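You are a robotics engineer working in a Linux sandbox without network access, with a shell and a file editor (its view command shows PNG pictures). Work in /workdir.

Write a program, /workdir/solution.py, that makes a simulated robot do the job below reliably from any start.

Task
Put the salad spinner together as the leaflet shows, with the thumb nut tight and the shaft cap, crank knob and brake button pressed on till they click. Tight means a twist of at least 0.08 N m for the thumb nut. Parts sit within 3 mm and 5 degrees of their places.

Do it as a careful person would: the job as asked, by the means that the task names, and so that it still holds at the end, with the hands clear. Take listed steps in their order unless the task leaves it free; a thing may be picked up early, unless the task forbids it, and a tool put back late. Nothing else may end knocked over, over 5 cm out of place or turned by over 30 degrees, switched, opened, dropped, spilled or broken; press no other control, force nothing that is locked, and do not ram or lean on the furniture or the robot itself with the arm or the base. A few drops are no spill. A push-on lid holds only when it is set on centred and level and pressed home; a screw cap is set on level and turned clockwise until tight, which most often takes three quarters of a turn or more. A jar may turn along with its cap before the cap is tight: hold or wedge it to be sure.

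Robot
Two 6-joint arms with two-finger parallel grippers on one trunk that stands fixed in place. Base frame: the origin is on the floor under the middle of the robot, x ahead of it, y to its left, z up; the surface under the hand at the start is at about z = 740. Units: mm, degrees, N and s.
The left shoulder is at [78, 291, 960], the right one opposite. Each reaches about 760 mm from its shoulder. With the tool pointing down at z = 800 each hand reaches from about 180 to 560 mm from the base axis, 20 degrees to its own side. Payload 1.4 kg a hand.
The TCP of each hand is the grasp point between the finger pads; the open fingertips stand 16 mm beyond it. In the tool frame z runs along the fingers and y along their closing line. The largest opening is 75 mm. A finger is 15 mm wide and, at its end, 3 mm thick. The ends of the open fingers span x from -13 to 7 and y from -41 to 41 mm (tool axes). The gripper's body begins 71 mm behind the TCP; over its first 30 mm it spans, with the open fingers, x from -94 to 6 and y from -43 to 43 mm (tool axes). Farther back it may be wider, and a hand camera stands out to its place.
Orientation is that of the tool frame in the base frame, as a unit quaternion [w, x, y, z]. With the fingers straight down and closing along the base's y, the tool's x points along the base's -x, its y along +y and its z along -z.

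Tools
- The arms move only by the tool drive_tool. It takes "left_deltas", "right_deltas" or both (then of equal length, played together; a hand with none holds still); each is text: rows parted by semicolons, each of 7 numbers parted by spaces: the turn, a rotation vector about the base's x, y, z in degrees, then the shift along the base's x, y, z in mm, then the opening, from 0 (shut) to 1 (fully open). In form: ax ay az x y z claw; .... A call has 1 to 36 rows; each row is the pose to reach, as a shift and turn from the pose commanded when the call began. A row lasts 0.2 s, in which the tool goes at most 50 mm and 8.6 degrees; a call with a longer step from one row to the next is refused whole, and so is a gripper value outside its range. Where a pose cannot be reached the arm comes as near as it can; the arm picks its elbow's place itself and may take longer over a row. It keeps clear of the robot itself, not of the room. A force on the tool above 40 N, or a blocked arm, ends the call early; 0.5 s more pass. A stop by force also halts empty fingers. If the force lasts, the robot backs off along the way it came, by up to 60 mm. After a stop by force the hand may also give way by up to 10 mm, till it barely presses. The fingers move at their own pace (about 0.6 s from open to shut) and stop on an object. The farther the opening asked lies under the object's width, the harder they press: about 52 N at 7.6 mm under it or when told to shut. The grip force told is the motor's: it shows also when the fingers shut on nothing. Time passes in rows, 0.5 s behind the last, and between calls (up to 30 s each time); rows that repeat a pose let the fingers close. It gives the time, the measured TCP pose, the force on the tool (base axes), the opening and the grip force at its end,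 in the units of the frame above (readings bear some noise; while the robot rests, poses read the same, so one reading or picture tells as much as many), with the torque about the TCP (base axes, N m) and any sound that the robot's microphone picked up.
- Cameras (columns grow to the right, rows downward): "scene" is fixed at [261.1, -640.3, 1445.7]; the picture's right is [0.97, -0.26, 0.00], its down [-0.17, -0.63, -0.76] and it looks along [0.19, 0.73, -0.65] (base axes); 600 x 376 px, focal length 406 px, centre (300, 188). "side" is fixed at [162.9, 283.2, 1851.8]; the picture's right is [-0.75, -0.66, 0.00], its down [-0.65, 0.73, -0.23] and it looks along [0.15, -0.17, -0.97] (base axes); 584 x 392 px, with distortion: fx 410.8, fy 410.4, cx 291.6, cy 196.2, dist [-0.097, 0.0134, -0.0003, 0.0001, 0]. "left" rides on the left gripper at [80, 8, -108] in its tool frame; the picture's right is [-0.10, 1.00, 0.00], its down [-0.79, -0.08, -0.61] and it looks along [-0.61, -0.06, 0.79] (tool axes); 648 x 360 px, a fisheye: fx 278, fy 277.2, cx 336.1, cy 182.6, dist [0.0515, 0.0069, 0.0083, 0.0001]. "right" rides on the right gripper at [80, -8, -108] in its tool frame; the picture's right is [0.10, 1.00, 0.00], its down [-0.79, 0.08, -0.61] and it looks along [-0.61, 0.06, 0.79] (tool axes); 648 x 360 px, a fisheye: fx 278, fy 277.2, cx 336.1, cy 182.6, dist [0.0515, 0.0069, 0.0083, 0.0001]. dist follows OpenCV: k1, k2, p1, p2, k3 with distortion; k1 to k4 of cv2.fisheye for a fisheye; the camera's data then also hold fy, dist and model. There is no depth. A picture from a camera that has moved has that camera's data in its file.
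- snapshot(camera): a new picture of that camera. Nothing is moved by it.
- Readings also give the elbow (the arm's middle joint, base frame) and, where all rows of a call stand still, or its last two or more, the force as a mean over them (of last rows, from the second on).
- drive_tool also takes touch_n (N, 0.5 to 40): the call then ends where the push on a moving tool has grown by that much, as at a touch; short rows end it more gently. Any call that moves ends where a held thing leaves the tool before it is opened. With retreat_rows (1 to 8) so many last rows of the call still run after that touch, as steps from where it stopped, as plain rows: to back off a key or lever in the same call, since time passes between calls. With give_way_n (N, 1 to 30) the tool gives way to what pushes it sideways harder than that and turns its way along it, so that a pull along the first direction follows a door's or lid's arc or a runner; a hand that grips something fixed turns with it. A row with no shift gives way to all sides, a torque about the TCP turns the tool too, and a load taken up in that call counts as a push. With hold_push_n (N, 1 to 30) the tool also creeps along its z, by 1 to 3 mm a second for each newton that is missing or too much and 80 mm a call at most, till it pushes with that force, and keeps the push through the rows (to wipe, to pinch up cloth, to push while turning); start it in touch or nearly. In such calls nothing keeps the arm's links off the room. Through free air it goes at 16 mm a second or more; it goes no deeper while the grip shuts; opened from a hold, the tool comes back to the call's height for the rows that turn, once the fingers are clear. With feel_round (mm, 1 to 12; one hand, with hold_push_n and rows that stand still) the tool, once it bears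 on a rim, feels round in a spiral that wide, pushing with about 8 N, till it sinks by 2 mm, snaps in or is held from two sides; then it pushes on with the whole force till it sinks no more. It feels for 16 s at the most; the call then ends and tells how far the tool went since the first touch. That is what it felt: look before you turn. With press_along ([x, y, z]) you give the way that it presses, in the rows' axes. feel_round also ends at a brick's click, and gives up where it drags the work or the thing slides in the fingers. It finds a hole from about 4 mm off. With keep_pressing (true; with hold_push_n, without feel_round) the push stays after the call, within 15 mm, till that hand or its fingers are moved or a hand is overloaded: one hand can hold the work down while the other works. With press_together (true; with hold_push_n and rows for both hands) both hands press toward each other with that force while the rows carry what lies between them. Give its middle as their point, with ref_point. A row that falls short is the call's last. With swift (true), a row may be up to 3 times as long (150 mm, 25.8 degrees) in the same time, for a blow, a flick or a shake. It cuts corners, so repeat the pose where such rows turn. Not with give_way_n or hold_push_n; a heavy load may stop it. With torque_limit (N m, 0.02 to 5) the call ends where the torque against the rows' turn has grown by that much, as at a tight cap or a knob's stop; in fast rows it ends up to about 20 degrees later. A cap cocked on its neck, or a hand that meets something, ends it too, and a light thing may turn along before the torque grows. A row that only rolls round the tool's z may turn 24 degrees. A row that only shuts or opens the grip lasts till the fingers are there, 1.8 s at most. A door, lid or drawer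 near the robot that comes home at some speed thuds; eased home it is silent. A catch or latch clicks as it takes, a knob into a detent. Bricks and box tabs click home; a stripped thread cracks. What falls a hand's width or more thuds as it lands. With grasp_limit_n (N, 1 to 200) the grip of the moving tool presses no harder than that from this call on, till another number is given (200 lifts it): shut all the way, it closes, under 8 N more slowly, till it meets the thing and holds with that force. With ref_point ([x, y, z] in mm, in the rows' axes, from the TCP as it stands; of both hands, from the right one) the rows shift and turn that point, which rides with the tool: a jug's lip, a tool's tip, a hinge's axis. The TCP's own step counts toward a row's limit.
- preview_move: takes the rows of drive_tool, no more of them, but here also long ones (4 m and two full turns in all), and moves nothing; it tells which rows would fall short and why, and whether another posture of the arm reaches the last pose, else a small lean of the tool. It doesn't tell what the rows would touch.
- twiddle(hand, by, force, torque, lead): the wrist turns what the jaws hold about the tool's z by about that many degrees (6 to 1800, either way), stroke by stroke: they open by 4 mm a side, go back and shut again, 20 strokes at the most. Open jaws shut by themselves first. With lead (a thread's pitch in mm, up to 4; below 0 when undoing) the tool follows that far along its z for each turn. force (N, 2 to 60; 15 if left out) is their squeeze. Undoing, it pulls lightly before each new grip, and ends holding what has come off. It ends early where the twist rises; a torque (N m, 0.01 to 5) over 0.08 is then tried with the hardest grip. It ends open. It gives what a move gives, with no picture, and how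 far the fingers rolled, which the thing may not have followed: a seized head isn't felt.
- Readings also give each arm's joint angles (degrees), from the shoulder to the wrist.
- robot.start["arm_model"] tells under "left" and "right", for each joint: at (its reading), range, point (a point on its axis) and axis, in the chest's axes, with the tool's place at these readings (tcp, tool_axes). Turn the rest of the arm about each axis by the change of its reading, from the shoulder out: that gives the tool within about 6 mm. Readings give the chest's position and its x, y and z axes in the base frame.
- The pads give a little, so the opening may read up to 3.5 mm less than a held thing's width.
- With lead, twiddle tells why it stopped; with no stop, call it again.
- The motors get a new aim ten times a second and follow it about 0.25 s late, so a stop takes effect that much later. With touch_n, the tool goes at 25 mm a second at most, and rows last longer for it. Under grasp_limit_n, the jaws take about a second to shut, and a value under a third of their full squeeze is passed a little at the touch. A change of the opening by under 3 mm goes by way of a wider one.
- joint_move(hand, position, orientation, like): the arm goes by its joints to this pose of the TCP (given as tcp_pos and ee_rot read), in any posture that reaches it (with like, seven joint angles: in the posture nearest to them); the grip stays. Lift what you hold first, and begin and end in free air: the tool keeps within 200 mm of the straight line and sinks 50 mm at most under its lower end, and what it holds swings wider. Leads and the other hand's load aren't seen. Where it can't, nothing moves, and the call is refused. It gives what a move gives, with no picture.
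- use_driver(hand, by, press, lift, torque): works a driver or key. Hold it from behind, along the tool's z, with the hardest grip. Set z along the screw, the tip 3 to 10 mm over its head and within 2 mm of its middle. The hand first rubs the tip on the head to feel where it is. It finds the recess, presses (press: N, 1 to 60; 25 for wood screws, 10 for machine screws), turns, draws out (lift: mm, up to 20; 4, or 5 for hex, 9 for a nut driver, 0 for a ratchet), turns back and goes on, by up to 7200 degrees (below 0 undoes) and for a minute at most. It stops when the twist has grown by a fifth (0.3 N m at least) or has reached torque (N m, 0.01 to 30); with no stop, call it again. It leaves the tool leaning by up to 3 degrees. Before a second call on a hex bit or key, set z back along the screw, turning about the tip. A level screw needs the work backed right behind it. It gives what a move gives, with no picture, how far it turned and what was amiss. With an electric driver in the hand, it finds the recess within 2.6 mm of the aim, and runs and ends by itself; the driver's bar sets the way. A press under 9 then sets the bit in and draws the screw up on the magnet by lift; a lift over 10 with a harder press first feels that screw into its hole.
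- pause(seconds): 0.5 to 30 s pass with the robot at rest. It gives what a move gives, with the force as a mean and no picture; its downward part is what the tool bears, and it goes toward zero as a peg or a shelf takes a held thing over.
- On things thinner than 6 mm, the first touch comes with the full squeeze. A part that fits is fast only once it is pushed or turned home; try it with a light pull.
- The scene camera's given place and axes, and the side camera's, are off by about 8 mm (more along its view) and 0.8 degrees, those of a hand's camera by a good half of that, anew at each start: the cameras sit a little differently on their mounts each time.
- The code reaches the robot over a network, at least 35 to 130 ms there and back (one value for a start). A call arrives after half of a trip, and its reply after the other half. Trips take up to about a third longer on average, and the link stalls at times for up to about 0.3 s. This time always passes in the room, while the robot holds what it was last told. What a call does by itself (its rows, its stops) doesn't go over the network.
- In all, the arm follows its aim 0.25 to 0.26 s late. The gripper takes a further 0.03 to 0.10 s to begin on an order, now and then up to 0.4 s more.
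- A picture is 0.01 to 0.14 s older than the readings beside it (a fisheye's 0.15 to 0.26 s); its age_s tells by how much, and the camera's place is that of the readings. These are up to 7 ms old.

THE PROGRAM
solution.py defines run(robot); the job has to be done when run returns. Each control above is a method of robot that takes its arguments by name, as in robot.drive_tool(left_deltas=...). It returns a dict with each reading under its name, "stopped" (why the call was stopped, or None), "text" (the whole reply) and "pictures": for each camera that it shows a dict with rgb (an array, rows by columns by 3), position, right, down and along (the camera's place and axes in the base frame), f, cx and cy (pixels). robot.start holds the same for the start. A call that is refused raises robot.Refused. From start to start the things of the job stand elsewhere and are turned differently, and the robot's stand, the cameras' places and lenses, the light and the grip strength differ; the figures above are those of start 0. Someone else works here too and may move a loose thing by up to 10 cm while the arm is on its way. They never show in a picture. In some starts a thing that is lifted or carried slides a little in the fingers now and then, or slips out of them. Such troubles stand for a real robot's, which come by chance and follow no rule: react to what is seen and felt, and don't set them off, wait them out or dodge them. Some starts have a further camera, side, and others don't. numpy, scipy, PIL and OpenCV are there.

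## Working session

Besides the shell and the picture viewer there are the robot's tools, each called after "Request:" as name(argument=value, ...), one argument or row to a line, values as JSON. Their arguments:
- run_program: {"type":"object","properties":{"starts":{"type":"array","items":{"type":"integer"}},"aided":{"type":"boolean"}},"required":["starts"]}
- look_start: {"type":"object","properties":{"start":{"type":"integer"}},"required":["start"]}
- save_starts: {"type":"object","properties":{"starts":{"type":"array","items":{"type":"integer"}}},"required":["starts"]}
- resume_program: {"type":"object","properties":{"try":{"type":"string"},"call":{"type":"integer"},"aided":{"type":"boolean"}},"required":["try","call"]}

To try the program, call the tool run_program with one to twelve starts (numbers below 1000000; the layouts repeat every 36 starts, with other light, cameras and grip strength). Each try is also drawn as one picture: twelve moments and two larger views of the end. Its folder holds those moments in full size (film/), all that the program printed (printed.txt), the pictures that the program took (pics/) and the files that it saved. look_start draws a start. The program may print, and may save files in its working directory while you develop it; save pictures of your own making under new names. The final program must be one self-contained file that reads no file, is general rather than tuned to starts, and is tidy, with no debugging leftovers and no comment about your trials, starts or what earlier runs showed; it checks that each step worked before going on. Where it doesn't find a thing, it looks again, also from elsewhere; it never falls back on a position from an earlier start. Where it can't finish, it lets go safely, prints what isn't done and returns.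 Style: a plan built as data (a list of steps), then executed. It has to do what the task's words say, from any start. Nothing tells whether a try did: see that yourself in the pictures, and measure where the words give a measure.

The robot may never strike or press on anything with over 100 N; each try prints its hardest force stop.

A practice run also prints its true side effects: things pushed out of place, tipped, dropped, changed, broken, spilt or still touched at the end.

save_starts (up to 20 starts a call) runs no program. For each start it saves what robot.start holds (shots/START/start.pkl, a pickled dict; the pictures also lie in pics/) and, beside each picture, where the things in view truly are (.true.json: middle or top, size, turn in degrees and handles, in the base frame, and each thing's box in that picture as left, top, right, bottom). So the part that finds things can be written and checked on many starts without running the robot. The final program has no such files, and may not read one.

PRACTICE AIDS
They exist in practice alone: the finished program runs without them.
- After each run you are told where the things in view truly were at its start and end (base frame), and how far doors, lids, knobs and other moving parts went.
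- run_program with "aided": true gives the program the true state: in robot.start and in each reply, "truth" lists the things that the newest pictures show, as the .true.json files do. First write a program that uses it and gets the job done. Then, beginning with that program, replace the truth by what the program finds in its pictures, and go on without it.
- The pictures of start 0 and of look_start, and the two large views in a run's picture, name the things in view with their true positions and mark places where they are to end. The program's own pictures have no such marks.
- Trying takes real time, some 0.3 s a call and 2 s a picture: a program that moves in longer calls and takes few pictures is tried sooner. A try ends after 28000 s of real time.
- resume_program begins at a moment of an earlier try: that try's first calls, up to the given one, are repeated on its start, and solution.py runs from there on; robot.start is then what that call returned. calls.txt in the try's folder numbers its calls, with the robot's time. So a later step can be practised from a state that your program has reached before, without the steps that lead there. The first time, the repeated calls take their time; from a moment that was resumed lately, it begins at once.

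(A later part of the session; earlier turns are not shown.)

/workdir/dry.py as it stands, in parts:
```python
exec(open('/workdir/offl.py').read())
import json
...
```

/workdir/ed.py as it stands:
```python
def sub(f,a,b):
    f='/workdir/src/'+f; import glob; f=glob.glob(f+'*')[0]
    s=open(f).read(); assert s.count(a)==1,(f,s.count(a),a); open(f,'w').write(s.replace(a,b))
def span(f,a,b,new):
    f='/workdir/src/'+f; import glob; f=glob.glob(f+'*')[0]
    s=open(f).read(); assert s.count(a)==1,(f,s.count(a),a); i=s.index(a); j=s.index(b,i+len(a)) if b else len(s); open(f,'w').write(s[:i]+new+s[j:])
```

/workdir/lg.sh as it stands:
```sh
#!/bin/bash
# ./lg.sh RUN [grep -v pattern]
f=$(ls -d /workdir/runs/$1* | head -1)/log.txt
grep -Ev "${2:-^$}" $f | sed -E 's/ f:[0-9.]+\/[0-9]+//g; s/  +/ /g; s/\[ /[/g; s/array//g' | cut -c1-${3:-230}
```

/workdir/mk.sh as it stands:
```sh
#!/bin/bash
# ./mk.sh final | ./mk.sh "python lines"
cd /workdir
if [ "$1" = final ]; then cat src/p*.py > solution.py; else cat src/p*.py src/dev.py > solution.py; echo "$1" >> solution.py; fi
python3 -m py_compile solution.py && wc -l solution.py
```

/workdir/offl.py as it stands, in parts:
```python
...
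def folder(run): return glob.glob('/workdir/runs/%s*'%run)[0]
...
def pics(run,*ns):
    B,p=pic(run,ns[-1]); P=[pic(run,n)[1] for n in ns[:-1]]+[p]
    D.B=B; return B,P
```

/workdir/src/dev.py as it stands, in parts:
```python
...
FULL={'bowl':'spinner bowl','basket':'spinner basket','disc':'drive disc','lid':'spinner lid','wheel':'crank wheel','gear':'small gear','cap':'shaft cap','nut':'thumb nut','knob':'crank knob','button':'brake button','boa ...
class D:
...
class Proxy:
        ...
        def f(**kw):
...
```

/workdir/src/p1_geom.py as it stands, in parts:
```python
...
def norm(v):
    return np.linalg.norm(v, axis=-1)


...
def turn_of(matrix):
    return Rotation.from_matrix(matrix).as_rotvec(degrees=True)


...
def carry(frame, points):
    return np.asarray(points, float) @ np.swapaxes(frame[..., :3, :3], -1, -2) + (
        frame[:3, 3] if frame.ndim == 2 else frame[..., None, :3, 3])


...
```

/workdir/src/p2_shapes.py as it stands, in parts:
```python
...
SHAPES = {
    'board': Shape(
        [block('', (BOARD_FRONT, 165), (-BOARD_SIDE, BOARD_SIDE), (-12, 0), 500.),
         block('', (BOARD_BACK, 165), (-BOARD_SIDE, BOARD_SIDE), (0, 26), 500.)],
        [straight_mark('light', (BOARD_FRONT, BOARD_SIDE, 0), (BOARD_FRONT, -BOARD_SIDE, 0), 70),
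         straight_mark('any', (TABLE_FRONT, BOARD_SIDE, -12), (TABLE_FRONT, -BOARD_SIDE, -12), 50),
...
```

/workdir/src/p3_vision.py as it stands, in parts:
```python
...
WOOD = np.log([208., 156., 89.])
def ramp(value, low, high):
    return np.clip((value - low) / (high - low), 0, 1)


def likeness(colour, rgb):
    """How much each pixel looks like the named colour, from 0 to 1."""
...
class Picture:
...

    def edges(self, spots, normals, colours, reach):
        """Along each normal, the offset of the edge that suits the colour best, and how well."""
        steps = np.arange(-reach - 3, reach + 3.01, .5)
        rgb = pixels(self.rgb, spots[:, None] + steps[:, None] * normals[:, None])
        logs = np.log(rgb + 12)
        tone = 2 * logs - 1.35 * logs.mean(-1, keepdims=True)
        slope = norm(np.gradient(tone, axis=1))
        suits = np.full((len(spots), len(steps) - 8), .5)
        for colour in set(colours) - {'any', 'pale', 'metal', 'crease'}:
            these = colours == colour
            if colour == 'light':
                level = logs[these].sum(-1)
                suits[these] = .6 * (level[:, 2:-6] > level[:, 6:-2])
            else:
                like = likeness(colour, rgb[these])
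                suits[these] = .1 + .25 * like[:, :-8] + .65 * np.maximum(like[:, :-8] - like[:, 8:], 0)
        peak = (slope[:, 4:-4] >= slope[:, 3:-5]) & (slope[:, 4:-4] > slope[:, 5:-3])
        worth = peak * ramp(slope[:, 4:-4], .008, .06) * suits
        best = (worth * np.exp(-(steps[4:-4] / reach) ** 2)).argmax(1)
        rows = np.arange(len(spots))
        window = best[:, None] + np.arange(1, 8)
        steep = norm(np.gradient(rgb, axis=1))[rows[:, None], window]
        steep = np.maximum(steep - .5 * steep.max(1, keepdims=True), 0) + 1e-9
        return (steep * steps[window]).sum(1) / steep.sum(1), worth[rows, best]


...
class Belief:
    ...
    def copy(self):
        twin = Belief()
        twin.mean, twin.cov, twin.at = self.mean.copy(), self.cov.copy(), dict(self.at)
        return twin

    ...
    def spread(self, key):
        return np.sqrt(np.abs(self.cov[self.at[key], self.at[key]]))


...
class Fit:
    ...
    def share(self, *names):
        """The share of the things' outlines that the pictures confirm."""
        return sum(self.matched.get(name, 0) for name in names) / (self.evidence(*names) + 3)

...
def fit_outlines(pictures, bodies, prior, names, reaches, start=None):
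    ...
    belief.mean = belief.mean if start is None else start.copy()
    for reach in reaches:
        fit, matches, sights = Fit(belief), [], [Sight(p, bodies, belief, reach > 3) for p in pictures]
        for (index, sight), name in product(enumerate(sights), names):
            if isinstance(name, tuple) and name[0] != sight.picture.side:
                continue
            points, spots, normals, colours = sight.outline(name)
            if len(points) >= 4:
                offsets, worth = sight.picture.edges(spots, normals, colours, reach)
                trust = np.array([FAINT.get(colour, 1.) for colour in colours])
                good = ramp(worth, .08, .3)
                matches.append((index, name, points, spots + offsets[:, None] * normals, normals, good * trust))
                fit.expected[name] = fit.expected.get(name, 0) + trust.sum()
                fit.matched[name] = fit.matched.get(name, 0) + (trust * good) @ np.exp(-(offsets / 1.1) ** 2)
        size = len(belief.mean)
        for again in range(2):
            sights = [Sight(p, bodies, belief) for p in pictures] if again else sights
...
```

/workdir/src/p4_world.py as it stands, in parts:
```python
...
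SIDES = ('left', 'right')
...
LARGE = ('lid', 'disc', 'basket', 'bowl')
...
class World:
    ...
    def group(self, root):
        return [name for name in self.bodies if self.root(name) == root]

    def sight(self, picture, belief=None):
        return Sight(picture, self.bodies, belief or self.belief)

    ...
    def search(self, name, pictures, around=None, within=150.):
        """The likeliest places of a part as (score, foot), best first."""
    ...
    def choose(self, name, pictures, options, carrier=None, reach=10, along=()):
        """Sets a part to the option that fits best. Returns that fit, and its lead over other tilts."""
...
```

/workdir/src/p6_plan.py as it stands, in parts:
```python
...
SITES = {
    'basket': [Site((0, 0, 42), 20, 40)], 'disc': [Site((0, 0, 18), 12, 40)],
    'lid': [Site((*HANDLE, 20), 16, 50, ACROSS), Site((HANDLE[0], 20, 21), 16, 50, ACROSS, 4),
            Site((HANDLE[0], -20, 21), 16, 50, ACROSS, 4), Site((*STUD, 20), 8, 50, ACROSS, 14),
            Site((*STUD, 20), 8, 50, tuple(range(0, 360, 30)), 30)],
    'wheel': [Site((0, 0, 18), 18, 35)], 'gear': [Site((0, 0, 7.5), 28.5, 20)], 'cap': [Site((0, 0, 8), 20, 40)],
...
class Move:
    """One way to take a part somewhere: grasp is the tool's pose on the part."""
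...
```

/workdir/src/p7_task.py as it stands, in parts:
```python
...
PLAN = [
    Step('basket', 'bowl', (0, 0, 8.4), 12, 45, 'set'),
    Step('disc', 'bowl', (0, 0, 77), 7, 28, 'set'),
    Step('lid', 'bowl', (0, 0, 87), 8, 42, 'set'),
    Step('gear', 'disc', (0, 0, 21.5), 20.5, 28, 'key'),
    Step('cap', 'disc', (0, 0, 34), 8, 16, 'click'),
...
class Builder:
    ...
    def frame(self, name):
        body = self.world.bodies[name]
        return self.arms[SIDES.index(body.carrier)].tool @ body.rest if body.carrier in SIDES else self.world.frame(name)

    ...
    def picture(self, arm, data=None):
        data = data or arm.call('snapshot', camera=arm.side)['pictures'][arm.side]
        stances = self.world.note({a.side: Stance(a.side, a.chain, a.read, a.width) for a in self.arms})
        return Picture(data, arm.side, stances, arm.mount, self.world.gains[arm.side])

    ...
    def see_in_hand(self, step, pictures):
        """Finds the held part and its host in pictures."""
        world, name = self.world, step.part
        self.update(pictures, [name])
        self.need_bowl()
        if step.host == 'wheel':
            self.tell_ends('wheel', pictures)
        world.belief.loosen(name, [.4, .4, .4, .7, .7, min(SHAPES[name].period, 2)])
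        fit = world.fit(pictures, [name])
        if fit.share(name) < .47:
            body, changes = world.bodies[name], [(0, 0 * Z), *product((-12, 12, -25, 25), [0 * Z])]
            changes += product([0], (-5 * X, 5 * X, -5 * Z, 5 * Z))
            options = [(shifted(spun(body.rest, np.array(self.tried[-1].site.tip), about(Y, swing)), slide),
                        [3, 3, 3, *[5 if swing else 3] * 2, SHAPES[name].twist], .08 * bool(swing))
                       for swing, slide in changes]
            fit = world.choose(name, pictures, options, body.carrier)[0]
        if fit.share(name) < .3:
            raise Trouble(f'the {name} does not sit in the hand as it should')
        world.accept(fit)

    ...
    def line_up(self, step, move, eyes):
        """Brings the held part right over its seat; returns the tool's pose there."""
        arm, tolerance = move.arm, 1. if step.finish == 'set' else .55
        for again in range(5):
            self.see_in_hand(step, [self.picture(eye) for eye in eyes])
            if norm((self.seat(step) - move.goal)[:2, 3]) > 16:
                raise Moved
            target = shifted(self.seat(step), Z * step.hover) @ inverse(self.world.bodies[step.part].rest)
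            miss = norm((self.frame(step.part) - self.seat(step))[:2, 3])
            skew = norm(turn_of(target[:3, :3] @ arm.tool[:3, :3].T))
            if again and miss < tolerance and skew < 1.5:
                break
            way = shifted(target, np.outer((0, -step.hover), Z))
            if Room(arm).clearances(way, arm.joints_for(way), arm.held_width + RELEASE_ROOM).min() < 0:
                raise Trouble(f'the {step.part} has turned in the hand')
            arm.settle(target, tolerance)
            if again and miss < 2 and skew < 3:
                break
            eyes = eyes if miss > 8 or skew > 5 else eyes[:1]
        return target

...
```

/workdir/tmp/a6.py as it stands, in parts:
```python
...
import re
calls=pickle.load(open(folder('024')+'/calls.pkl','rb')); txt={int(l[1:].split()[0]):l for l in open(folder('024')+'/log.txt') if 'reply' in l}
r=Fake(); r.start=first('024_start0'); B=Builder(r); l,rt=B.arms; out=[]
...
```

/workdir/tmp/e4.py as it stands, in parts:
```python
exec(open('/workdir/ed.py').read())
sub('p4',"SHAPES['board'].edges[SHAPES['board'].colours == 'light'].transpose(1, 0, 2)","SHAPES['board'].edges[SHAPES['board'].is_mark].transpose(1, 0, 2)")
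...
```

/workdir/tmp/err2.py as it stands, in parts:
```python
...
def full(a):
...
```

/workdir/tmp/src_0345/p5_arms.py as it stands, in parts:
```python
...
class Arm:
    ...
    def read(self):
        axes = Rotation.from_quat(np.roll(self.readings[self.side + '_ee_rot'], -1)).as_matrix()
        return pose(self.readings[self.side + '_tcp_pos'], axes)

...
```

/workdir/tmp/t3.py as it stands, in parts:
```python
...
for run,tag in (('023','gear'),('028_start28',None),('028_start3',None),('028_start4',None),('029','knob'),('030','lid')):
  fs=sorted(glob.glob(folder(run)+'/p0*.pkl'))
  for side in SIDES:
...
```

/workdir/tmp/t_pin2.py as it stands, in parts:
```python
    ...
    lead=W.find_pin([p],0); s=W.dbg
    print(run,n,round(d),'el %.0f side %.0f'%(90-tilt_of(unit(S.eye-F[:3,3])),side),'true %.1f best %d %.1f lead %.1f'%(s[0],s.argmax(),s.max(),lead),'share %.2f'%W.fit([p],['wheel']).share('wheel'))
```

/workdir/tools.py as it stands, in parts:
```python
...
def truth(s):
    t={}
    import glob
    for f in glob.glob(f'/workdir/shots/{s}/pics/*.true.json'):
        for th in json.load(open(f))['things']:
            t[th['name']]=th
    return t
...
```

View /workdir/tmp/v.png

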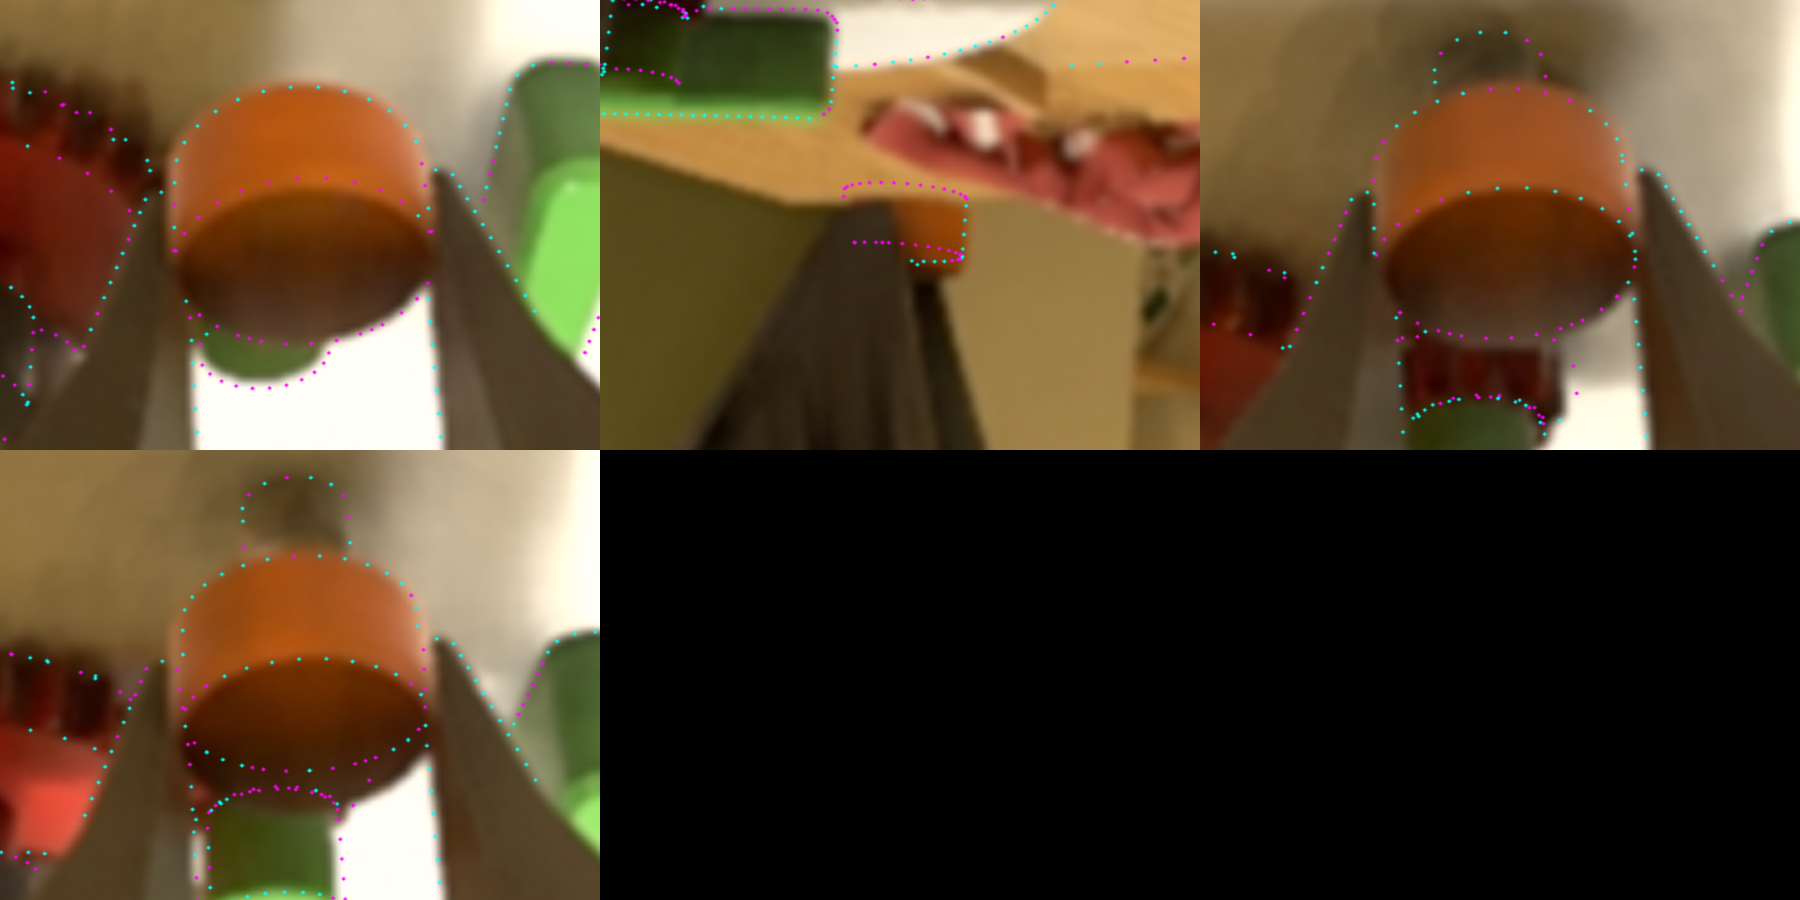

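```bash
cd /workdir && cat > tmp/t7.py <<'E'
exec(open('/workdir/offl.py').read())
import re
def cases(run):
    fs={int(re.search(r'p(\d{4})',f).group(1)) for f in glob.glob(folder(run)+'/p0*.pkl')}; last=None
    for l in open(folder(run)+'/log.txt'):
        m=re.match(r"\[(\d+) \d+s\]\s+update \[(.*?)\]",l)
        if m: k=m.group(2).count("'")//2
        m=re.match(r'\[(\d+) \d+s\]\s+in hand (\w+)',l)
        if m: n=int(m.group(1)); yield m.group(2),list(range(n-k+1,n+1))
for run in sys.argv[1:]:
    prev=None
    for name,ns in cases(run):
        if name in LARGE: continue
        B,P=pics(run,*ns); W=B.world; step=[s for s in PLAN if s.part==name][0]; arm=B.arms[SIDES.index(W.bodies[name].carrier)]
        B.tried=[Move(0,arm,SITES[name][0],None,None)]
        if prev and prev[0]==name: W.bodies[name].rest=prev[1]
        r0=W.bodies[name].rest.copy(); out=[]
        acc=W.accept; W.accept=lambda f:(out.append(f.share(name)),acc(f))
        ch=W.choose; W.choose=lambda *a,**k:(out.append(-1),ch(*a,**k))[1]
        try: B.see_in_hand(step,P)
        except Trouble as t: print(t)
        prev=name,W.bodies[name].rest
        mid=lambda n:carry(B.frame(n),Z*SHAPES[n].height/2); T=lambda n:np.array(D.truth[FULL[n]]['centre'])
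        print(run,name,ns,'share %.2f'%out[-1],'FALLBACK' if -1 in out else '','change',(carry(W.bodies[name].rest,Z*7)-carry(r0,Z*7)),'%.1f'%norm(turn_of(W.bodies[name].rest[:3,:3]@r0[:3,:3].T)[:2]),'err',mid(name)-mid('lid')-T(name)+T('lid'))
E
python3 tmp/t7.py 031 029 026 > tmp/a.txt; python3 - <<'E'
exec(open('/workdir/ed.py').read())
sub('p3','''    def edges(self, spots, normals, colours, reach):
        """Along each normal, the offset of the edge that suits the colour best, and how well."""''','''    def edges(self, spots, normals, colours, reach, shaded=False):
        """Along each normal, the offset of the edge that suits the colour best, and how well.

        In the shade of the hand, any colour may look dark.
        """''')
sub('p3',"like = likeness(colour, rgb[these])\n","like = np.maximum(likeness(colour, rgb[these]), dark[these])\n")
sub('p3',"        suits = np.full((len(spots)","        dark = .4 * shaded * ramp(WOOD[0] - logs.max(-1), .7, 1.1)\n        suits = np.full((len(spots)")
sub('p3',"offsets, worth = sight.picture.edges(spots, normals, colours, reach)","held = name in bodies and bodies[name].carrier in sight.picture.stances\n                offsets, worth = sight.picture.edges(spots, normals, colours, reach, held)")
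E
python3 tmp/t7.py 031 029 026 > tmp/b.txt; paste -d'\n' tmp/a.txt tmp/b.txt
```

```text
031 gear [160, 161] share 0.59  change [-1.1 -0.1  0.7] 1.0 err [ 0.3  0.5 -0.3]
031 gear [160, 161] share 0.62  change [-1.1 -0.1  0.7] 0.9 err [ 0.3  0.5 -0.3]
031 gear [164] share 0.66  change [0.1 0.  0. ] 0.3 err [ 0.   0.7 -0.3]
031 gear [164] share 0.65  change [ 0.1  0.  -0. ] 0.7 err [ 0.1  0.8 -0.2]
031 cap [191] share 0.62  change [-0.   0.   0.5] 2.4 err [ 0.   1.3 -1.4]
031 cap [191] share 0.63  change [-0.  -0.1  0.4] 2.3 err [-0.1  1.3 -1.3]
031 cap [195] share 0.63  change [-0.2 -0.   0.2] 0.4 err [ 0.3  1.4 -1.3]
031 cap [195] share 0.59  change [-0.1 -0.   0.2] 0.5 err [ 0.2  1.4 -1.2]
031 wheel [243, 244] share 0.72  change [-0.7 -0.1  1.3] 0.9 err [ 0.8 -0.3 -1.2]
031 wheel [243, 244] share 0.72  change [-0.6 -0.1  1.3] 1.0 err [ 0.8 -0.3 -1.2]
031 wheel [248] share 0.69  change [ 0.1  0.  -0.1] 0.2 err [-0.3 -0.1 -0.6]
031 wheel [248] share 0.69  change [ 0.1  0.  -0.1] 0.2 err [-0.2 -0.1 -0.6]
031 nut [281, 282] share 0.76  change [ 0.4 -0.   0.9] 2.0 err [ 0.2  1.  -0.3]
031 nut [281, 282] share 0.78  change [ 0.4 -0.   1. ] 1.9 err [ 0.2  1.  -0.3]
031 nut [285] share 0.70  change [0.  0.  0.2] 0.5 err [ 0.7  1.  -0.3]
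031 nut [285] share 0.72  change [ 0.  -0.   0.2] 0.6 err [ 0.6  1.  -0.3]
031 nut [292] share 0.71  change [-0.2 -0.1  0.3] 0.9 err [ 0.5  1.2 -1.2]
031 nut [292] share 0.71  change [-0.2 -0.1  0.3] 0.7 err [ 0.5  1.2 -1.2]
031 knob [432, 433] share 0.58  change [-0.5  0.  -0.6] 0.9 err [-0.4  1.  -0.3]
031 knob [432, 433] share 0.58  change [-0.5  0.  -0.6] 0.9 err [-0.4  1.  -0.3]
031 knob [437] share 0.57  change [-0.3 -0.1  0.1] 0.5 err [ 0.3  0.7 -0.9]
031 knob [437] share 0.57  change [-0.3 -0.1  0.1] 0.5 err [ 0.3  0.7 -0.9]
031 button [505, 506] share 0.50 FALLBACK change [ 0.3 -0.6 -0.3] 4.3 err [-0.1 -0.5  0.2]
031 button [505, 506] share 0.64  change [ 0.4 -0.1 -0.3] 2.0 err [-0.1 -0.1  0.3]
031 button [512] share 0.60 FALLBACK change [-3.9  0.6  9.6] 8.3 err [ 6.5 -1.5 -7.7]
031 button [512] share 0.56  change [-0.1  0.1 -0.1] 1.8 err [-0.2  0.2  0.2]
031 button [514] share 0.58  change [-0.7 -0.2  1.1] 0.3 err [ 8.9 -1.9 -7.9]
031 button [514] share 0.63  change [0.1 0.1 0.2] 1.0 err [ 0.2  0.6 -0.7]
029 gear [193, 194] share 0.64 FALLBACK change [-3.1 -0.4 -2. ] 6.1 err [ 0.9 -1.1  1.8]
029 gear [193, 194] share 0.65 FALLBACK change [-3.2 -0.3 -1.7] 4.7 err [ 1.1 -0.9  1.7]
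029 gear [197, 198] share 0.51  change [0.4 0.2 0. ] 0.8 err [ 0.5 -1.1  0.7]
029 gear [197, 198] share 0.58  change [0.4 0.1 0. ] 0.9 err [ 0.8 -0.9  0.6]
029 cap [274, 275] share 0.53  change [-0.5 -0.  -0.6] 0.8 err [ 1.3 -0.3  0.8]
029 cap [274, 275] share 0.63  change [-0.4 -0.2 -0.4] 1.9 err [ 1.2 -0.4  0.5]
029 cap [278] share 0.56  change [-0.1 -0.   0.4] 0.8 err [ 1.9 -0.9  0.1]
029 cap [278] share 0.68  change [-0.2  0.   0.4] 0.8 err [ 2.  -1.  -0.1]
029 wheel [310, 311] share 0.63  change [ 0.1 -0.1 -0.8] 1.3 err [-0.1 -0.8 -0.7]
029 wheel [310, 311] share 0.63  change [ 0.1 -0.1 -0.8] 1.3 err [-0.1 -0.8 -0.7]
029 wheel [317, 318] share 0.66  change [-0.2  0.1 -0.1] 0.4 err [ 0.7 -0.6  0.1]
029 wheel [317, 318] share 0.65  change [-0.2  0.2 -0.1] 0.3 err [ 0.7 -0.6  0.2]
029 nut [351, 352] share 0.52  change [ 0.  -0.1 -2.3] 2.0 err [1.  0.2 0.4]
029 nut [351, 352] share 0.54  change [-0.  -0.1 -2.3] 2.0 err [1.  0.2 0.4]
029 nut [359] share 0.51  change [-0.2 -0.1  0.3] 0.7 err [ 1.7 -0.7  0.1]
029 nut [359] share 0.51  change [-0.2 -0.1  0.3] 0.8 err [ 1.7 -0.8  0.1]
029 knob [494, 495] share 0.62  change [ 0.2 -0.3 -1. ] 2.4 err [0.7 0.  0. ]
029 knob [494, 495] share 0.62  change [ 0.2 -0.3 -1. ] 2.4 err [0.7 0.  0. ]
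029 knob [502] share 0.60  change [-0.6 -0.1 -0. ] 0.5 err [ 1.4 -0.6  0.8]
029 knob [502] share 0.60  change [-0.6 -0.1 -0. ] 0.5 err [ 1.4 -0.6  0.8]
029 knob [516, 517] share 0.55  change [ 0.5 -0.1 -0.7] 0.7 err [-0.2 -0.3  0.6]
029 knob [516, 517] share 0.55  change [ 0.5 -0.1 -0.7] 0.7 err [-0.2 -0.3  0.6]
029 knob [549, 550] share 0.60 FALLBACK change [ 2.5  0.1 -1.5] 24.8 err [ 0.8 -0.8 -0.8]
029 knob [549, 550] share 0.60 FALLBACK change [ 2.5  0.1 -1.5] 24.8 err [ 0.8 -0.8 -0.8]
029 knob [554] share 0.63  change [-0.2  0.   0. ] 0.6 err [ 0.6  0.  -0.8]
029 knob [554] share 0.63  change [-0.2  0.   0. ] 0.6 err [ 0.6  0.  -0.8]
029 knob [556] share 0.55  change [-0.2 -0.2  0.2] 0.5 err [ 0.8 -0.6 -0.5]
029 knob [556] share 0.55  change [-0.2 -0.2  0.2] 0.5 err [ 0.8 -0.6 -0.5]
029 knob [567, 568] share 0.49  change [ 0.   0.4 -1.5] 3.0 err [ 1.9  1.4 -0.2]
029 knob [567, 568] share 0.49  change [ 0.   0.4 -1.5] 3.0 err [ 1.9  1.4 -0.2]
029 knob [575, 576] share 0.53  change [ 0.3 -0.3  0.2] 2.3 err [ 2.9  0.5 -1. ]
029 knob [575, 576] share 0.53  change [ 0.3 -0.3  0.2] 2.3 err [ 2.9  0.5 -1. ]
029 knob [583] share 0.54  change [ 0.3  0.2 -0.1] 1.4 err [ 2.6  1.  -0.8]
029 knob [583] share 0.54  change [ 0.3  0.2 -0.1] 1.4 err [ 2.6  1.  -0.8]
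029 knob [595, 596] share 0.73 FALLBACK change [ 2.1  0.1 -4.2] 15.4 err [ 1.1 -0.1 -0.3]
029 knob [595, 596] share 0.73 FALLBACK change [ 2.1  0.1 -4.2] 15.4 err [ 1.1 -0.1 -0.3]
026 knob [355, 356] share 0.74  change [-0.7  0.2  0.5] 0.8 err [-1.   0.2 -0.9]
026 knob [355, 356] share 0.74  change [-0.7  0.2  0.5] 0.8 err [-1.   0.2 -0.9]
026 knob [363] share 0.68  change [-0.2  0.   0.1] 0.5 err [-1.5  0.8 -0.8]
026 knob [363] share 0.68  change [-0.2  0.   0.1] 0.5 err [-1.5  0.8 -0.8]
026 knob [369] share 0.66  change [ 0.1 -0.2  0.2] 0.7 err [-1.5  0.5 -1.7]
026 knob [369] share 0.66  change [ 0.1 -0.2  0.2] 0.7 err [-1.5  0.5 -1.7]
026 button [400, 401] share 0.46 FALLBACK change [0.3 0.4 0.2] 1.8 err [-1.2  0.8 -0.2]
026 button [400, 401] share 0.59  change [0.2 0.1 0. ] 1.1 err [-1.4  0.6 -0. ]
026 button [404] share 0.50  change [ 0.  -0.1 -0.1] 0.4 err [-0.7  0.4 -0. ]
026 button [404] share 0.63  change [0.1 0.2 0.1] 1.6 err [-0.7  0.4 -0.1]
```

```bash
cd /workdir && python3 - <<'E'
exec(open('/workdir/ed.py').read())
sub('p7',"""            fit = world.choose(name, pictures, options, body.carrier)[0]
""","""            options.append((body.rest, world.belief.spread(name), -.08))
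            fit = world.choose(name, pictures, options, body.carrier)[0]
""")
sub('p7',"""            eyes = eyes if miss > 8 or skew > 5 else eyes[:1]
""","")
E
python3 tmp/t7.py 029 | grep FALL; ./mk.sh "MAXT=8; MAXREAL=4200"
```

```text
029 gear [193, 194] share 0.65 FALLBACK change [-3.2 -0.3 -1.7] 4.7 err [ 1.1 -0.9  1.7]
029 knob [549, 550] share 0.60 FALLBACK change [ 2.5  0.1 -1.5] 24.8 err [ 0.8 -0.8 -0.8]
029 knob [595, 596] share 0.73 FALLBACK change [ 2.1  0.1 -4.2] 15.4 err [ 1.1 -0.1 -0.3]
2305 solution.py
```

Request:
run_program(
  starts=[140],
  aided=true,
)

```text
start 140: the program ran to its end; ended at 620 s after 301 calls; force stops 0; side effects: sp lid is still touched; picture: runs/032_start140/film.png
truly, at the start (base frame, mm): spinner basket middle [657.0, 267.0, 790.0], turned -90.0 degrees; drive disc middle [471.0, 437.0, 773.0], turned 177.0 degrees; spinner lid middle [655.0, -208.0, 773.0], turned -52.0 degrees; small gear middle [504.0, 20.0, 758.0], turned 26.0 degrees; crank wheel middle [446.0, -133.0, 764.0], turned 135.0 degrees; shaft cap middle [523.0, 184.0, 760.0], turned 119.0 degrees; thumb nut middle [521.0, -378.0, 752.0], turned 179.0 degrees; crank knob middle [447.0, -354.0, 768.0], turned 172.0 degrees; brake button middle [422.0, 51.0, 753.0], turned 56.0 degrees
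truly, at the end (base frame, mm): spinner basket middle [643.0, 61.0, 798.0], turned 93.0 degrees; drive disc middle [643.0, 60.0, 850.0], turned 109.0 degrees; spinner lid middle [642.0, 60.0, 880.0], turned -62.0 degrees; small gear middle [504.0, 20.0, 758.0], turned 26.0 degrees; crank wheel middle [446.0, -133.0, 764.0], turned 135.0 degrees; shaft cap middle [523.0, 184.0, 760.0], turned 119.0 degrees; thumb nut middle [521.0, -378.0, 752.0], turned 179.0 degrees; crank knob middle [447.0, -354.0, 768.0], turned 172.0 degrees; brake button middle [422.0, 51.0, 753.0], turned 56.0 degrees; spinner bowl middle [642.0, 62.0, 799.0], turned -90.0 degrees; spinner board middle [597.0, 62.0, 759.0], turned -90.0 degrees; spinner leaflet middle [920.0, 18.0, 873.0], turned -94.0 degrees
basket: the seat is not where it was
basket: the basket has to be taken another way
basket: the seat is not where it was
basket: the basket has to be taken another way
basket: the seat is not where it was
basket: the basket has to be taken another way
basket: the seat is not where it was
lid: the seat is not where it was
Traceback (most recent call last):
  File "solution.py", line 2282, in run
    try: (EXPERIMENT or final_run)(P)
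         ~~~~~~~~~~~~~~~~~~~~~~~~~^^^
  File "solution.py", line 2156, in run
    builder.carry_out(left[0])
    ~~~~~~~~~~~~~~~~~^^^^^^^^^
  File "solution.py", line 2241, in guarded
    try: return co(B,s)
                ~~^^^^^
  File "solution.py", line 2195, in g
    r=f(self,*a,**k)
  File "solution.py", line 2135, in carry_out
    self.advance(step)
    ~~~~~~~~~~~~^^^^^^
  File "solution.py", line 2118, in advance
    self.mount(step, self.aim_anew(step))
    ~~~~~~~~~~^^^^^^^^^^^^^^^^^^^^^^^^^^^
  File "solution.py", line 1973, in mount
    if not any(self.sink(arm, step, self.line_up(step, move, eyes)) for _ in range(3)):
           ~~~^^^^^^^^^^^^^^^^^^^^^^^^^^^^^^^^^^^^^^^^^^^^^^^^^^^^^^^^^^^^^^^^^^^^^^^^
  File "solution.py", line 1973, in <genexpr>
    if not any(self.sink(arm, step, self.line_up(step, move, eyes)) for _ in range(3)):
                                    ~~~~~~~~~~~~^^^^^^^^^^^^^^^^^^
  File "solution.py", line 1927, in line_up
    self.see_in_hand(step, [self.picture(eye) for eye in eyes])
    ~~~~~~~~~~~~~~~~^^^^^^^^^^^^^^^^^^^^^^^^^^^^^^^^^^^^^^^^^^^
  File "solution.py", line 2195, in g
    r=f(self,*a,**k)
  File "solution.py", line 1896, in see_in_hand
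    self.need_bowl()
    ~~~~~~~~~~~~~~^^
  File "solution.py", line 1694, in need_bowl
    raise Moved
  File "solution.py", line 1577, in __init__
    super().__init__('the seat is not where it was')
    ~~~~~~~~~~~~~~~~^^^^^^^^^^^^^^^^^^^^^^^^^^^^^^^^
  File "solution.py", line 2264, in trouble
    if D.troubles>MAXT: raise RuntimeError('too many troubles')
                        ^^^^^^^^^^^^^^^^^^^^^^^^^^^^^^^^^^^^^^^
RuntimeError: too many troubles
calls 301 pics 75 real 803s
```

```bash
cd /workdir && ./lg.sh 032 "checkpoint" 230 | grep -v "^ \|Traceback" | head -150
```

```text
[24 53s] search lid 12 [(0.53, ([635., -194., 752.])), (0.17, ([590., -632., 752.]))]
[24 54s] search disc 12 [(0.78, ([460., 432., 752.])), (0.14, ([667., -561., 752.]))]
[24 55s] search basket 12 [(0.65, ([649., 261., 752.])), (0.47, ([505., 678., 752.]))]
[24 56s] search bowl 12 [(0.19, ([617., 67., 752.])), (0.12, ([644., -620., 752.]))]
[24 59s] calibrated board:0.85/724 lid:0.80/1742 disc:0.89/589 basket:0.69/1040 bowl:0.78/1309
[24 59s] search wheel 12 [(0.95, ([440., -139., 752.])), (0.24, ([488., 20., 752.]))]
[24 61s] choose wheel 0.67 lead 0.67
[24 61s] search gear 12 [(0.94, ([498., 15., 752.])), (0.45, ([714., 657., 740.]))]
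[24 63s] choose gear 0.69 lead 0.69
[24 63s] search cap 12 [(0.92, ([517., 178., 752.])), (0.57, ([691., 67., 752.]))]
[24 63s] choose cap 0.82 lead 0.82
[24 64s] search nut 12 [(0.77, ([513., -384., 740.])), (0.25, ([420., -114., 740.]))]
[24 64s] choose nut 0.45 lead 0.45
[24 65s] search knob 12 [(0.83, ([440., -358., 752.])), (0.31, ([545., -214., 752.]))]
[24 65s] choose knob 0.75 lead 0.74
[24 66s] search button 12 [(0.88, ([416., 47., 740.])), (0.25, ([761., 632., 740.]))]
[24 66s] choose button 0.64 lead 0.62
[24 66s] lid E[648.2 -213.6 773.6] y-52 t0.2 T[655, -208, 773] y-52 t0
[24 66s] disc E[465.2 433.4 775.2] y-0 t0.7 T[471, 437, 773] y177 t0
[24 66s] basket E[651.8 262.3 789.4] y0 t0.2 T[657, 267, 790] y-90 t0
[24 66s] bowl E[635.7 56.9 799.8] y0 t0.2 T[642, 62, 799] y-90 t0
[24 66s] board E[590.1 57.2 765. ] y-0 t0.0 T[597, 62, 759] y-90 t0
[24 66s] wheel E[438.8 -137.7 764.7] y10 t0.3 T[446, -133, 764] y135 t0
[24 66s] gear E[497.5 15.4 758.3] y8 t0.2 T[504, 20, 758] y26 t0
[24 66s] cap E[516.8 179.4 760.2] y0 t0.6 T[523, 184, 760] y119 t0
[24 66s] nut E[510.6 -382. 759.1] y-0 t0.2 T[521, -378, 752] y179 t88
[24 66s] knob E[439.5 -359.2 768.8] y0 t0.6 T[447, -354, 768] y172 t0
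[24 66s] button E[413.9 46.4 757.3] y0 t0.4 T[422, 51, 753] y56 t37
[24 66s] move basket left last cost 3.09 site (0, 0, 42) pick [4. 56. 71. 12. 94. 1.] pitch 42 goal [636. 57. 761.] [23. 63. 54. 21. 90. -2.] pitch 42 tilt 0 yaw -23
[29 83s] update ['l'] lid:0.87/24 basket:0.72/87 bowl:0.75/99
[30 85s] settled [-1. 0.1 -0.8] trim [0. 0. 0. 0. 0. 0.]
[32 88s] fingers 0 20.20 tool [644.5 263.9 800.5]
[33 90s] took basket E[649.1 263.4 829.7] y0 t1.5 T[652, 268, 829] y-90 t2 w 20.20
[37 101s] watch 2 [533.9 -51.5 939.4] [23. 27. 92. 9. 69. -14.]
[39 104s] update ['l', 'r'] lid:0.81/159 bowl:0.41/151 board:0.80/45 disc:0.87/88
[39 104s] in hand basket E[624.5 59.6 885.1] y-23 t1.8 T[630, 65, 884] y-113 t2 miss [-12.1 3.6 86.6] | bowl E[635.8 56.7 799.8] y0 t0.2 T[642, 62, 799] y-90 t0
[43 114s] settled [0. -0.9 0.5] trim [-0.02 -0.64 -0.71 -0.68 -0.09 -0.07]
[45 117s] search bowl 2 [(0.16, ([668., 188., 752.])), (0.14, ([638., 62., 752.]))]
[45 117s] update ['l', 'r'] lid:0.83/156 board:0.80/42 disc:0.81/71
[45 117s] TROUBLE the seat is not where it was
[50 130s] update ['r'] lid:0.77/81 disc:0.86/95 board:0.82/34
[50 130s] search bowl 1 [(0.58, ([638., 59., 752.])), (0.13, ([563., 161., 752.]))]
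[52 135s] update ['r'] lid:0.79/169 board:0.76/11
[52 135s] search bowl 1 [(0.59, ([635., 59., 752.])), (0.13, ([560., 158., 752.]))]
[52 135s] choose bowl 0.89 lead 0.89
[52 135s] located bowl E[635.4 57.9 800. ] y-0 t0.3 T[642, 62, 799] y-90 t0
[52 135s] TROUBLE the basket has to be taken another way
[63 165s] update ['l'] lid:0.75/175 disc:0.88/50 bowl:0.80/124 board:0.78/20
[63 166s] search basket 1 [(0.59, ([586., 286., 752.])), (0.04, ([700., 340., 752.]))]
[65 170s] update ['l'] lid:0.68/131 bowl:0.61/21 board:0.78/62
[65 171s] search basket 1 [(0.49, ([553., 295., 752.])), (0.27, ([568., 169., 752.]))]
[65 171s] search basket 2 [(0.55, ([582., 288., 752.])), (0.0, ([390., 117., 740.]))]
[65 171s] choose basket 0.23 lead 0.21
[68 180s] update ['l'] disc:0.73/72 bowl:0.87/37 board:0.70/14
[68 180s] search basket 3 [(0.58, ([579., 291., 752.])), (0.0, ([390., 117., 740.]))]
[68 180s] choose basket 0.27 lead 0.27
[71 190s] update ['l'] lid:0.82/101 bowl:0.84/108 board:0.81/51
[71 190s] search basket 1 [(0.59, ([565., 259., 752.])), (0.11, ([598., 133., 752.]))]
[71 190s] search basket 3 [(0.56, ([561., 306., 752.])), (0.0, ([390., 117., 740.]))]
[71 190s] choose basket 0.61 lead 0.62
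[71 190s] located basket E[555.8 284.8 789.8] y0 t0.7 T[562, 286, 790] y-92 t0
[71 190s] move basket left last cost 21.09 site (0, 0, 42) pick [3. 37. 106. -4. 93. -0.] pitch 42 goal [636. 60. 761.] [22. 63. 54. 22. 90. -2.] pitch 42 tilt 0 yaw -23
[74 198s] update ['l'] lid:0.74/87 disc:0.85/27 basket:0.63/87 bowl:0.75/133 board:0.59/7
[76 203s] settled [0.4 -0.3 -0.4] trim [-0.05 -0.03 -0.3 0.16 -0.08 0. ]
[78 208s] fingers 0 20.20 tool [549.8 283.6 803.2]
[79 211s] took basket E[552.4 283.3 831.9] y-0 t1.5 T[557, 284, 832] y-92 t1 w 20.20
[85 232s] watch 2 [532.8 -49.7 937.6] [23. 27. 93. 9. 69. -14.]
[87 237s] update ['l', 'r'] lid:0.84/158 bowl:0.42/142 board:0.84/44 disc:0.83/88
[87 237s] in hand basket E[631.3 60.4 891.5] y-23 t1.1 T[637, 63, 890] y-116 t1 miss [-5.3 1. 92.8] | bowl E[636.1 59.5 800. ] y-0 t0.3 T[642, 62, 799] y-90 t0
[91 251s] settled [0.6 0.1 1.3] trim [-0.04 -0.27 -1.37 -0.05 0.01 0.06]
[93 254s] search bowl 2 [(0.18, ([638., 61., 752.])), (0.16, ([674., 190., 752.]))]
[93 254s] update ['l', 'r'] lid:0.85/156 board:0.78/42 disc:0.84/75
[93 254s] TROUBLE the seat is not where it was
[98 274s] update ['r'] lid:0.80/74 disc:0.85/108 board:0.86/31
[98 274s] search bowl 1 [(0.58, ([638., 61., 752.])), (0.12, ([533., -8., 752.]))]
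[100 277s] update ['r'] lid:0.79/79 disc:0.87/108 board:0.85/31
[100 278s] search bowl 1 [(0.59, ([638., 58., 752.])), (0.12, ([545., -23., 752.]))]
[100 278s] choose bowl 0.88 lead 0.87
[100 278s] located bowl E[636.4 59.4 799.7] y-0 t0.2 T[642, 62, 799] y-90 t0
[100 278s] TROUBLE the basket has to be taken another way
[111 305s] update ['l'] lid:0.71/65 disc:0.84/70 bowl:0.85/133 board:0.66/8
[114 311s] update ['l'] lid:0.80/105 bowl:0.73/48 board:0.83/56
[114 311s] search basket 1 [(0.47, ([548., 310., 752.])), (0.31, ([569., 184., 752.]))]
[114 311s] search basket 2 [(0.55, ([580., 294., 752.])), (0.0, ([391., 120., 740.]))]
[114 311s] choose basket 0.29 lead 0.30
[117 317s] update ['l'] disc:0.79/74 bowl:0.84/34 board:0.72/14
[117 318s] search basket 3 [(0.59, ([577., 300., 752.])), (0.0, ([391., 120., 740.]))]
[117 318s] choose basket 0.27 lead 0.27
[120 324s] update ['l'] lid:0.83/97 bowl:0.84/107 board:0.81/53
[120 324s] search basket 1 [(0.59, ([566., 259., 752.])), (0.11, ([596., 136., 752.]))]
[120 324s] search basket 3 [(0.55, ([565., 306., 752.])), (0.0, ([391., 120., 740.]))]
[120 324s] choose basket 0.67 lead 0.67
[120 324s] located basket E[556.5 286.7 789.7] y0 t0.7 T[562, 287, 790] y-95 t0
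[120 325s] move basket left relay cost 22.49 site (0, 0, 42) pick [7. 62. 52. 68. 92. -100.] pitch 1 goal [559. 287. 754.] [-3. 61. 52. 68. 91. 98.] pitch 0 tilt 0 yaw -151
[122 330s] update ['l'] disc:0.42/42 basket:0.62/77 bowl:0.73/41 board:0.64/10
[124 334s] settled [-0.3 0.1 -1. ] trim [-0.07 0.07 -0.53 0.3 -0.06 -0.07]
[126 337s] fingers 0 20.00 tool [555.2 284.3 804. ]
[127 339s] took basket E[554. 286.1 834.4] y-0 t0.9 T[560, 287, 833] y-95 t0 w 20.00
[136 363s] update ['l'] lid:0.75/175 disc:0.87/49 bowl:0.80/125 board:0.78/18
[136 363s] search basket 1 [(0.58, ([592., 288., 752.])), (0.04, ([700., 351., 752.]))]
[138 367s] update ['l'] lid:0.66/131 bowl:0.53/25 board:0.78/63
[138 367s] search basket 1 [(0.5, ([556., 297., 752.])), (0.27, ([580., 174., 752.]))]
[138 368s] search basket 2 [(0.55, ([585., 290., 752.])), (0.0, ([393., 122., 740.]))]
[138 368s] choose basket 0.27 lead 0.27
[141 374s] update ['l'] disc:0.79/74 bowl:0.83/33 board:0.78/16
[141 374s] search basket 3 [(0.58, ([582., 296., 752.])), (0.0, ([393., 122., 740.]))]
[141 375s] choose basket 0.28 lead 0.28
[144 383s] update ['l'] lid:0.81/93 bowl:0.83/107 board:0.80/54
[144 383s] search basket 1 [(0.57, ([571., 261., 752.])), (0.13, ([598., 138., 752.]))]
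[144 383s] search basket 3 [(0.57, ([564., 308., 752.])), (0.0, ([393., 122., 740.]))]
[144 383s] choose basket 0.62 lead 0.62
[144 383s] located basket E[559.4 288.5 789.8] y0 t0.8 T[565, 287, 790] y114 t0
[144 383s] move basket left last cost 3.10 site (0, 0, 42) pick [2. 38. 105. -3. 93. -1.] pitch 42 goal [637. 62. 761.] [22. 63. 54. 22. 90. -2.] pitch 42 tilt 0 yaw -23
[147 390s] update ['l'] lid:0.75/82 disc:0.85/25 basket:0.58/86 bowl:0.75/133 board:0.59/7
[149 394s] settled [0.7 -0.6 1.7] trim [-0.16 -0.24 -0.16 -0. -0.3 -0.1 ]
[151 398s] fingers 0 20.20 tool [552.8 286.8 803.5]
[152 400s] took basket E[556. 286.9 833. ] y0 t1.3 T[560, 287, 832] y114 t1 w 20.20
[158 414s] watch 2 [534. -47.6 936.5] [23. 27. 92. 10. 70. -14.]
[160 417s] update ['l', 'r'] lid:0.83/155 bowl:0.42/144 board:0.82/46 disc:0.84/87
[160 417s] in hand basket E[630.1 62.9 883. ] y-23 t2.0 T[634, 63, 881] y90 t2 miss [-8.3 1.3 84.4] | bowl E[637.2 61.9 799.9] y-0 t0.2 T[642, 62, 799] y-90 t0
[164 428s] settled [0.4 0.1 1.3] trim [-0.13 -0.6 -0.79 -0.6 -0.29 -0.13]
[166 430s] search bowl 2 [(0.2, ([639., 64., 752.])), (0.15, ([672., 190., 752.]))]
[166 430s] update ['l', 'r'] lid:0.85/156 board:0.79/43 disc:0.84/72
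[166 431s] TROUBLE the seat is not where it was
[171 446s] update ['r'] lid:0.78/76 disc:0.88/108 board:0.84/31
[171 446s] search bowl 1 [(0.58, ([639., 61., 752.])), (0.12, ([555., -29., 752.]))]
[173 450s] update ['r'] lid:0.80/181 board:0.76/11
[173 450s] search bowl 1 [(0.58, ([639., 64., 752.])), (0.13, ([576., 172., 752.]))]
[173 450s] choose bowl 0.89 lead 0.89
[173 450s] located bowl E[637.4 61.8 799.8] y-0 t0.2 T[642, 62, 799] y-90 t0
[173 450s] TROUBLE the basket has to be taken another way
[184 474s] update ['l'] disc:0.85/56 bowl:0.87/61 board:0.61/8
[187 479s] update ['l'] lid:0.74/143 bowl:0.72/95 board:0.80/60
[187 479s] search basket 1 [(0.48, ([626., 310., 752.])), (0.25, ([671., 193., 752.]))]
[187 479s] search basket 2 [(0.56, ([655., 288., 752.])), (0.0, ([469., 123., 752.]))]
[187 479s] choose basket 0.67 lead 0.66
[187 479s] located basket E[636.2 288.6 790.4] y0 t0.7 T[640, 288, 790] y114 t0
[187 479s] move basket left last cost 21.09 site (0, 0, 42) pick [2. 52. 78. 10. 92. -1.] pitch 41 goal [638. 62. 761.] [22. 63. 54. 22. 90. -2.] pitch 42 tilt 0 yaw -23
[189 484s] update ['l'] lid:0.84/28 basket:0.72/88 bowl:0.71/105 board:0.63/6
[191 487s] settled [-0.7 0.2 -1.3] trim [0.02 0.1 -0.61 0.53 0.05 0.1 ]
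[193 491s] fingers 0 19.90 tool [630.1 286.5 802.1]
[194 493s] took basket E[633.6 286.2 831.3] y-0 t1.8 T[635, 285, 831] y114 t1 w 19.90
[199 506s] watch 2 [535. -46.7 938.1] [23. 27. 92. 10. 69. -14.]
[201 509s] update ['l', 'r'] lid:0.82/158 bowl:0.41/149 board:0.83/45 disc:0.85/88
[201 509s] in hand basket E[630.6 64.6 886.5] y-23 t0.9 T[633, 64, 885] y92 t1 miss [-8.3 2.9 88.1] | bowl E[638.4 61.8 799.7] y-0 t0.2 T[642, 62, 799] y-90 t0
[204 517s] settled [-0.7 0.1 -1.4] trim [-0.04 -0.59 -0.64 -0.6 -0.09 -0.1 ]
[206 520s] search bowl 2 [(0.14, ([688., 199., 752.])), (0.13, ([640., 64., 752.]))]
[206 520s] update ['l', 'r'] lid:0.83/154 board:0.81/42 disc:0.81/73
[206 520s] TROUBLE the seat is not where it was
[211 533s] update ['r'] lid:0.78/75 disc:0.88/108 board:0.86/31
```

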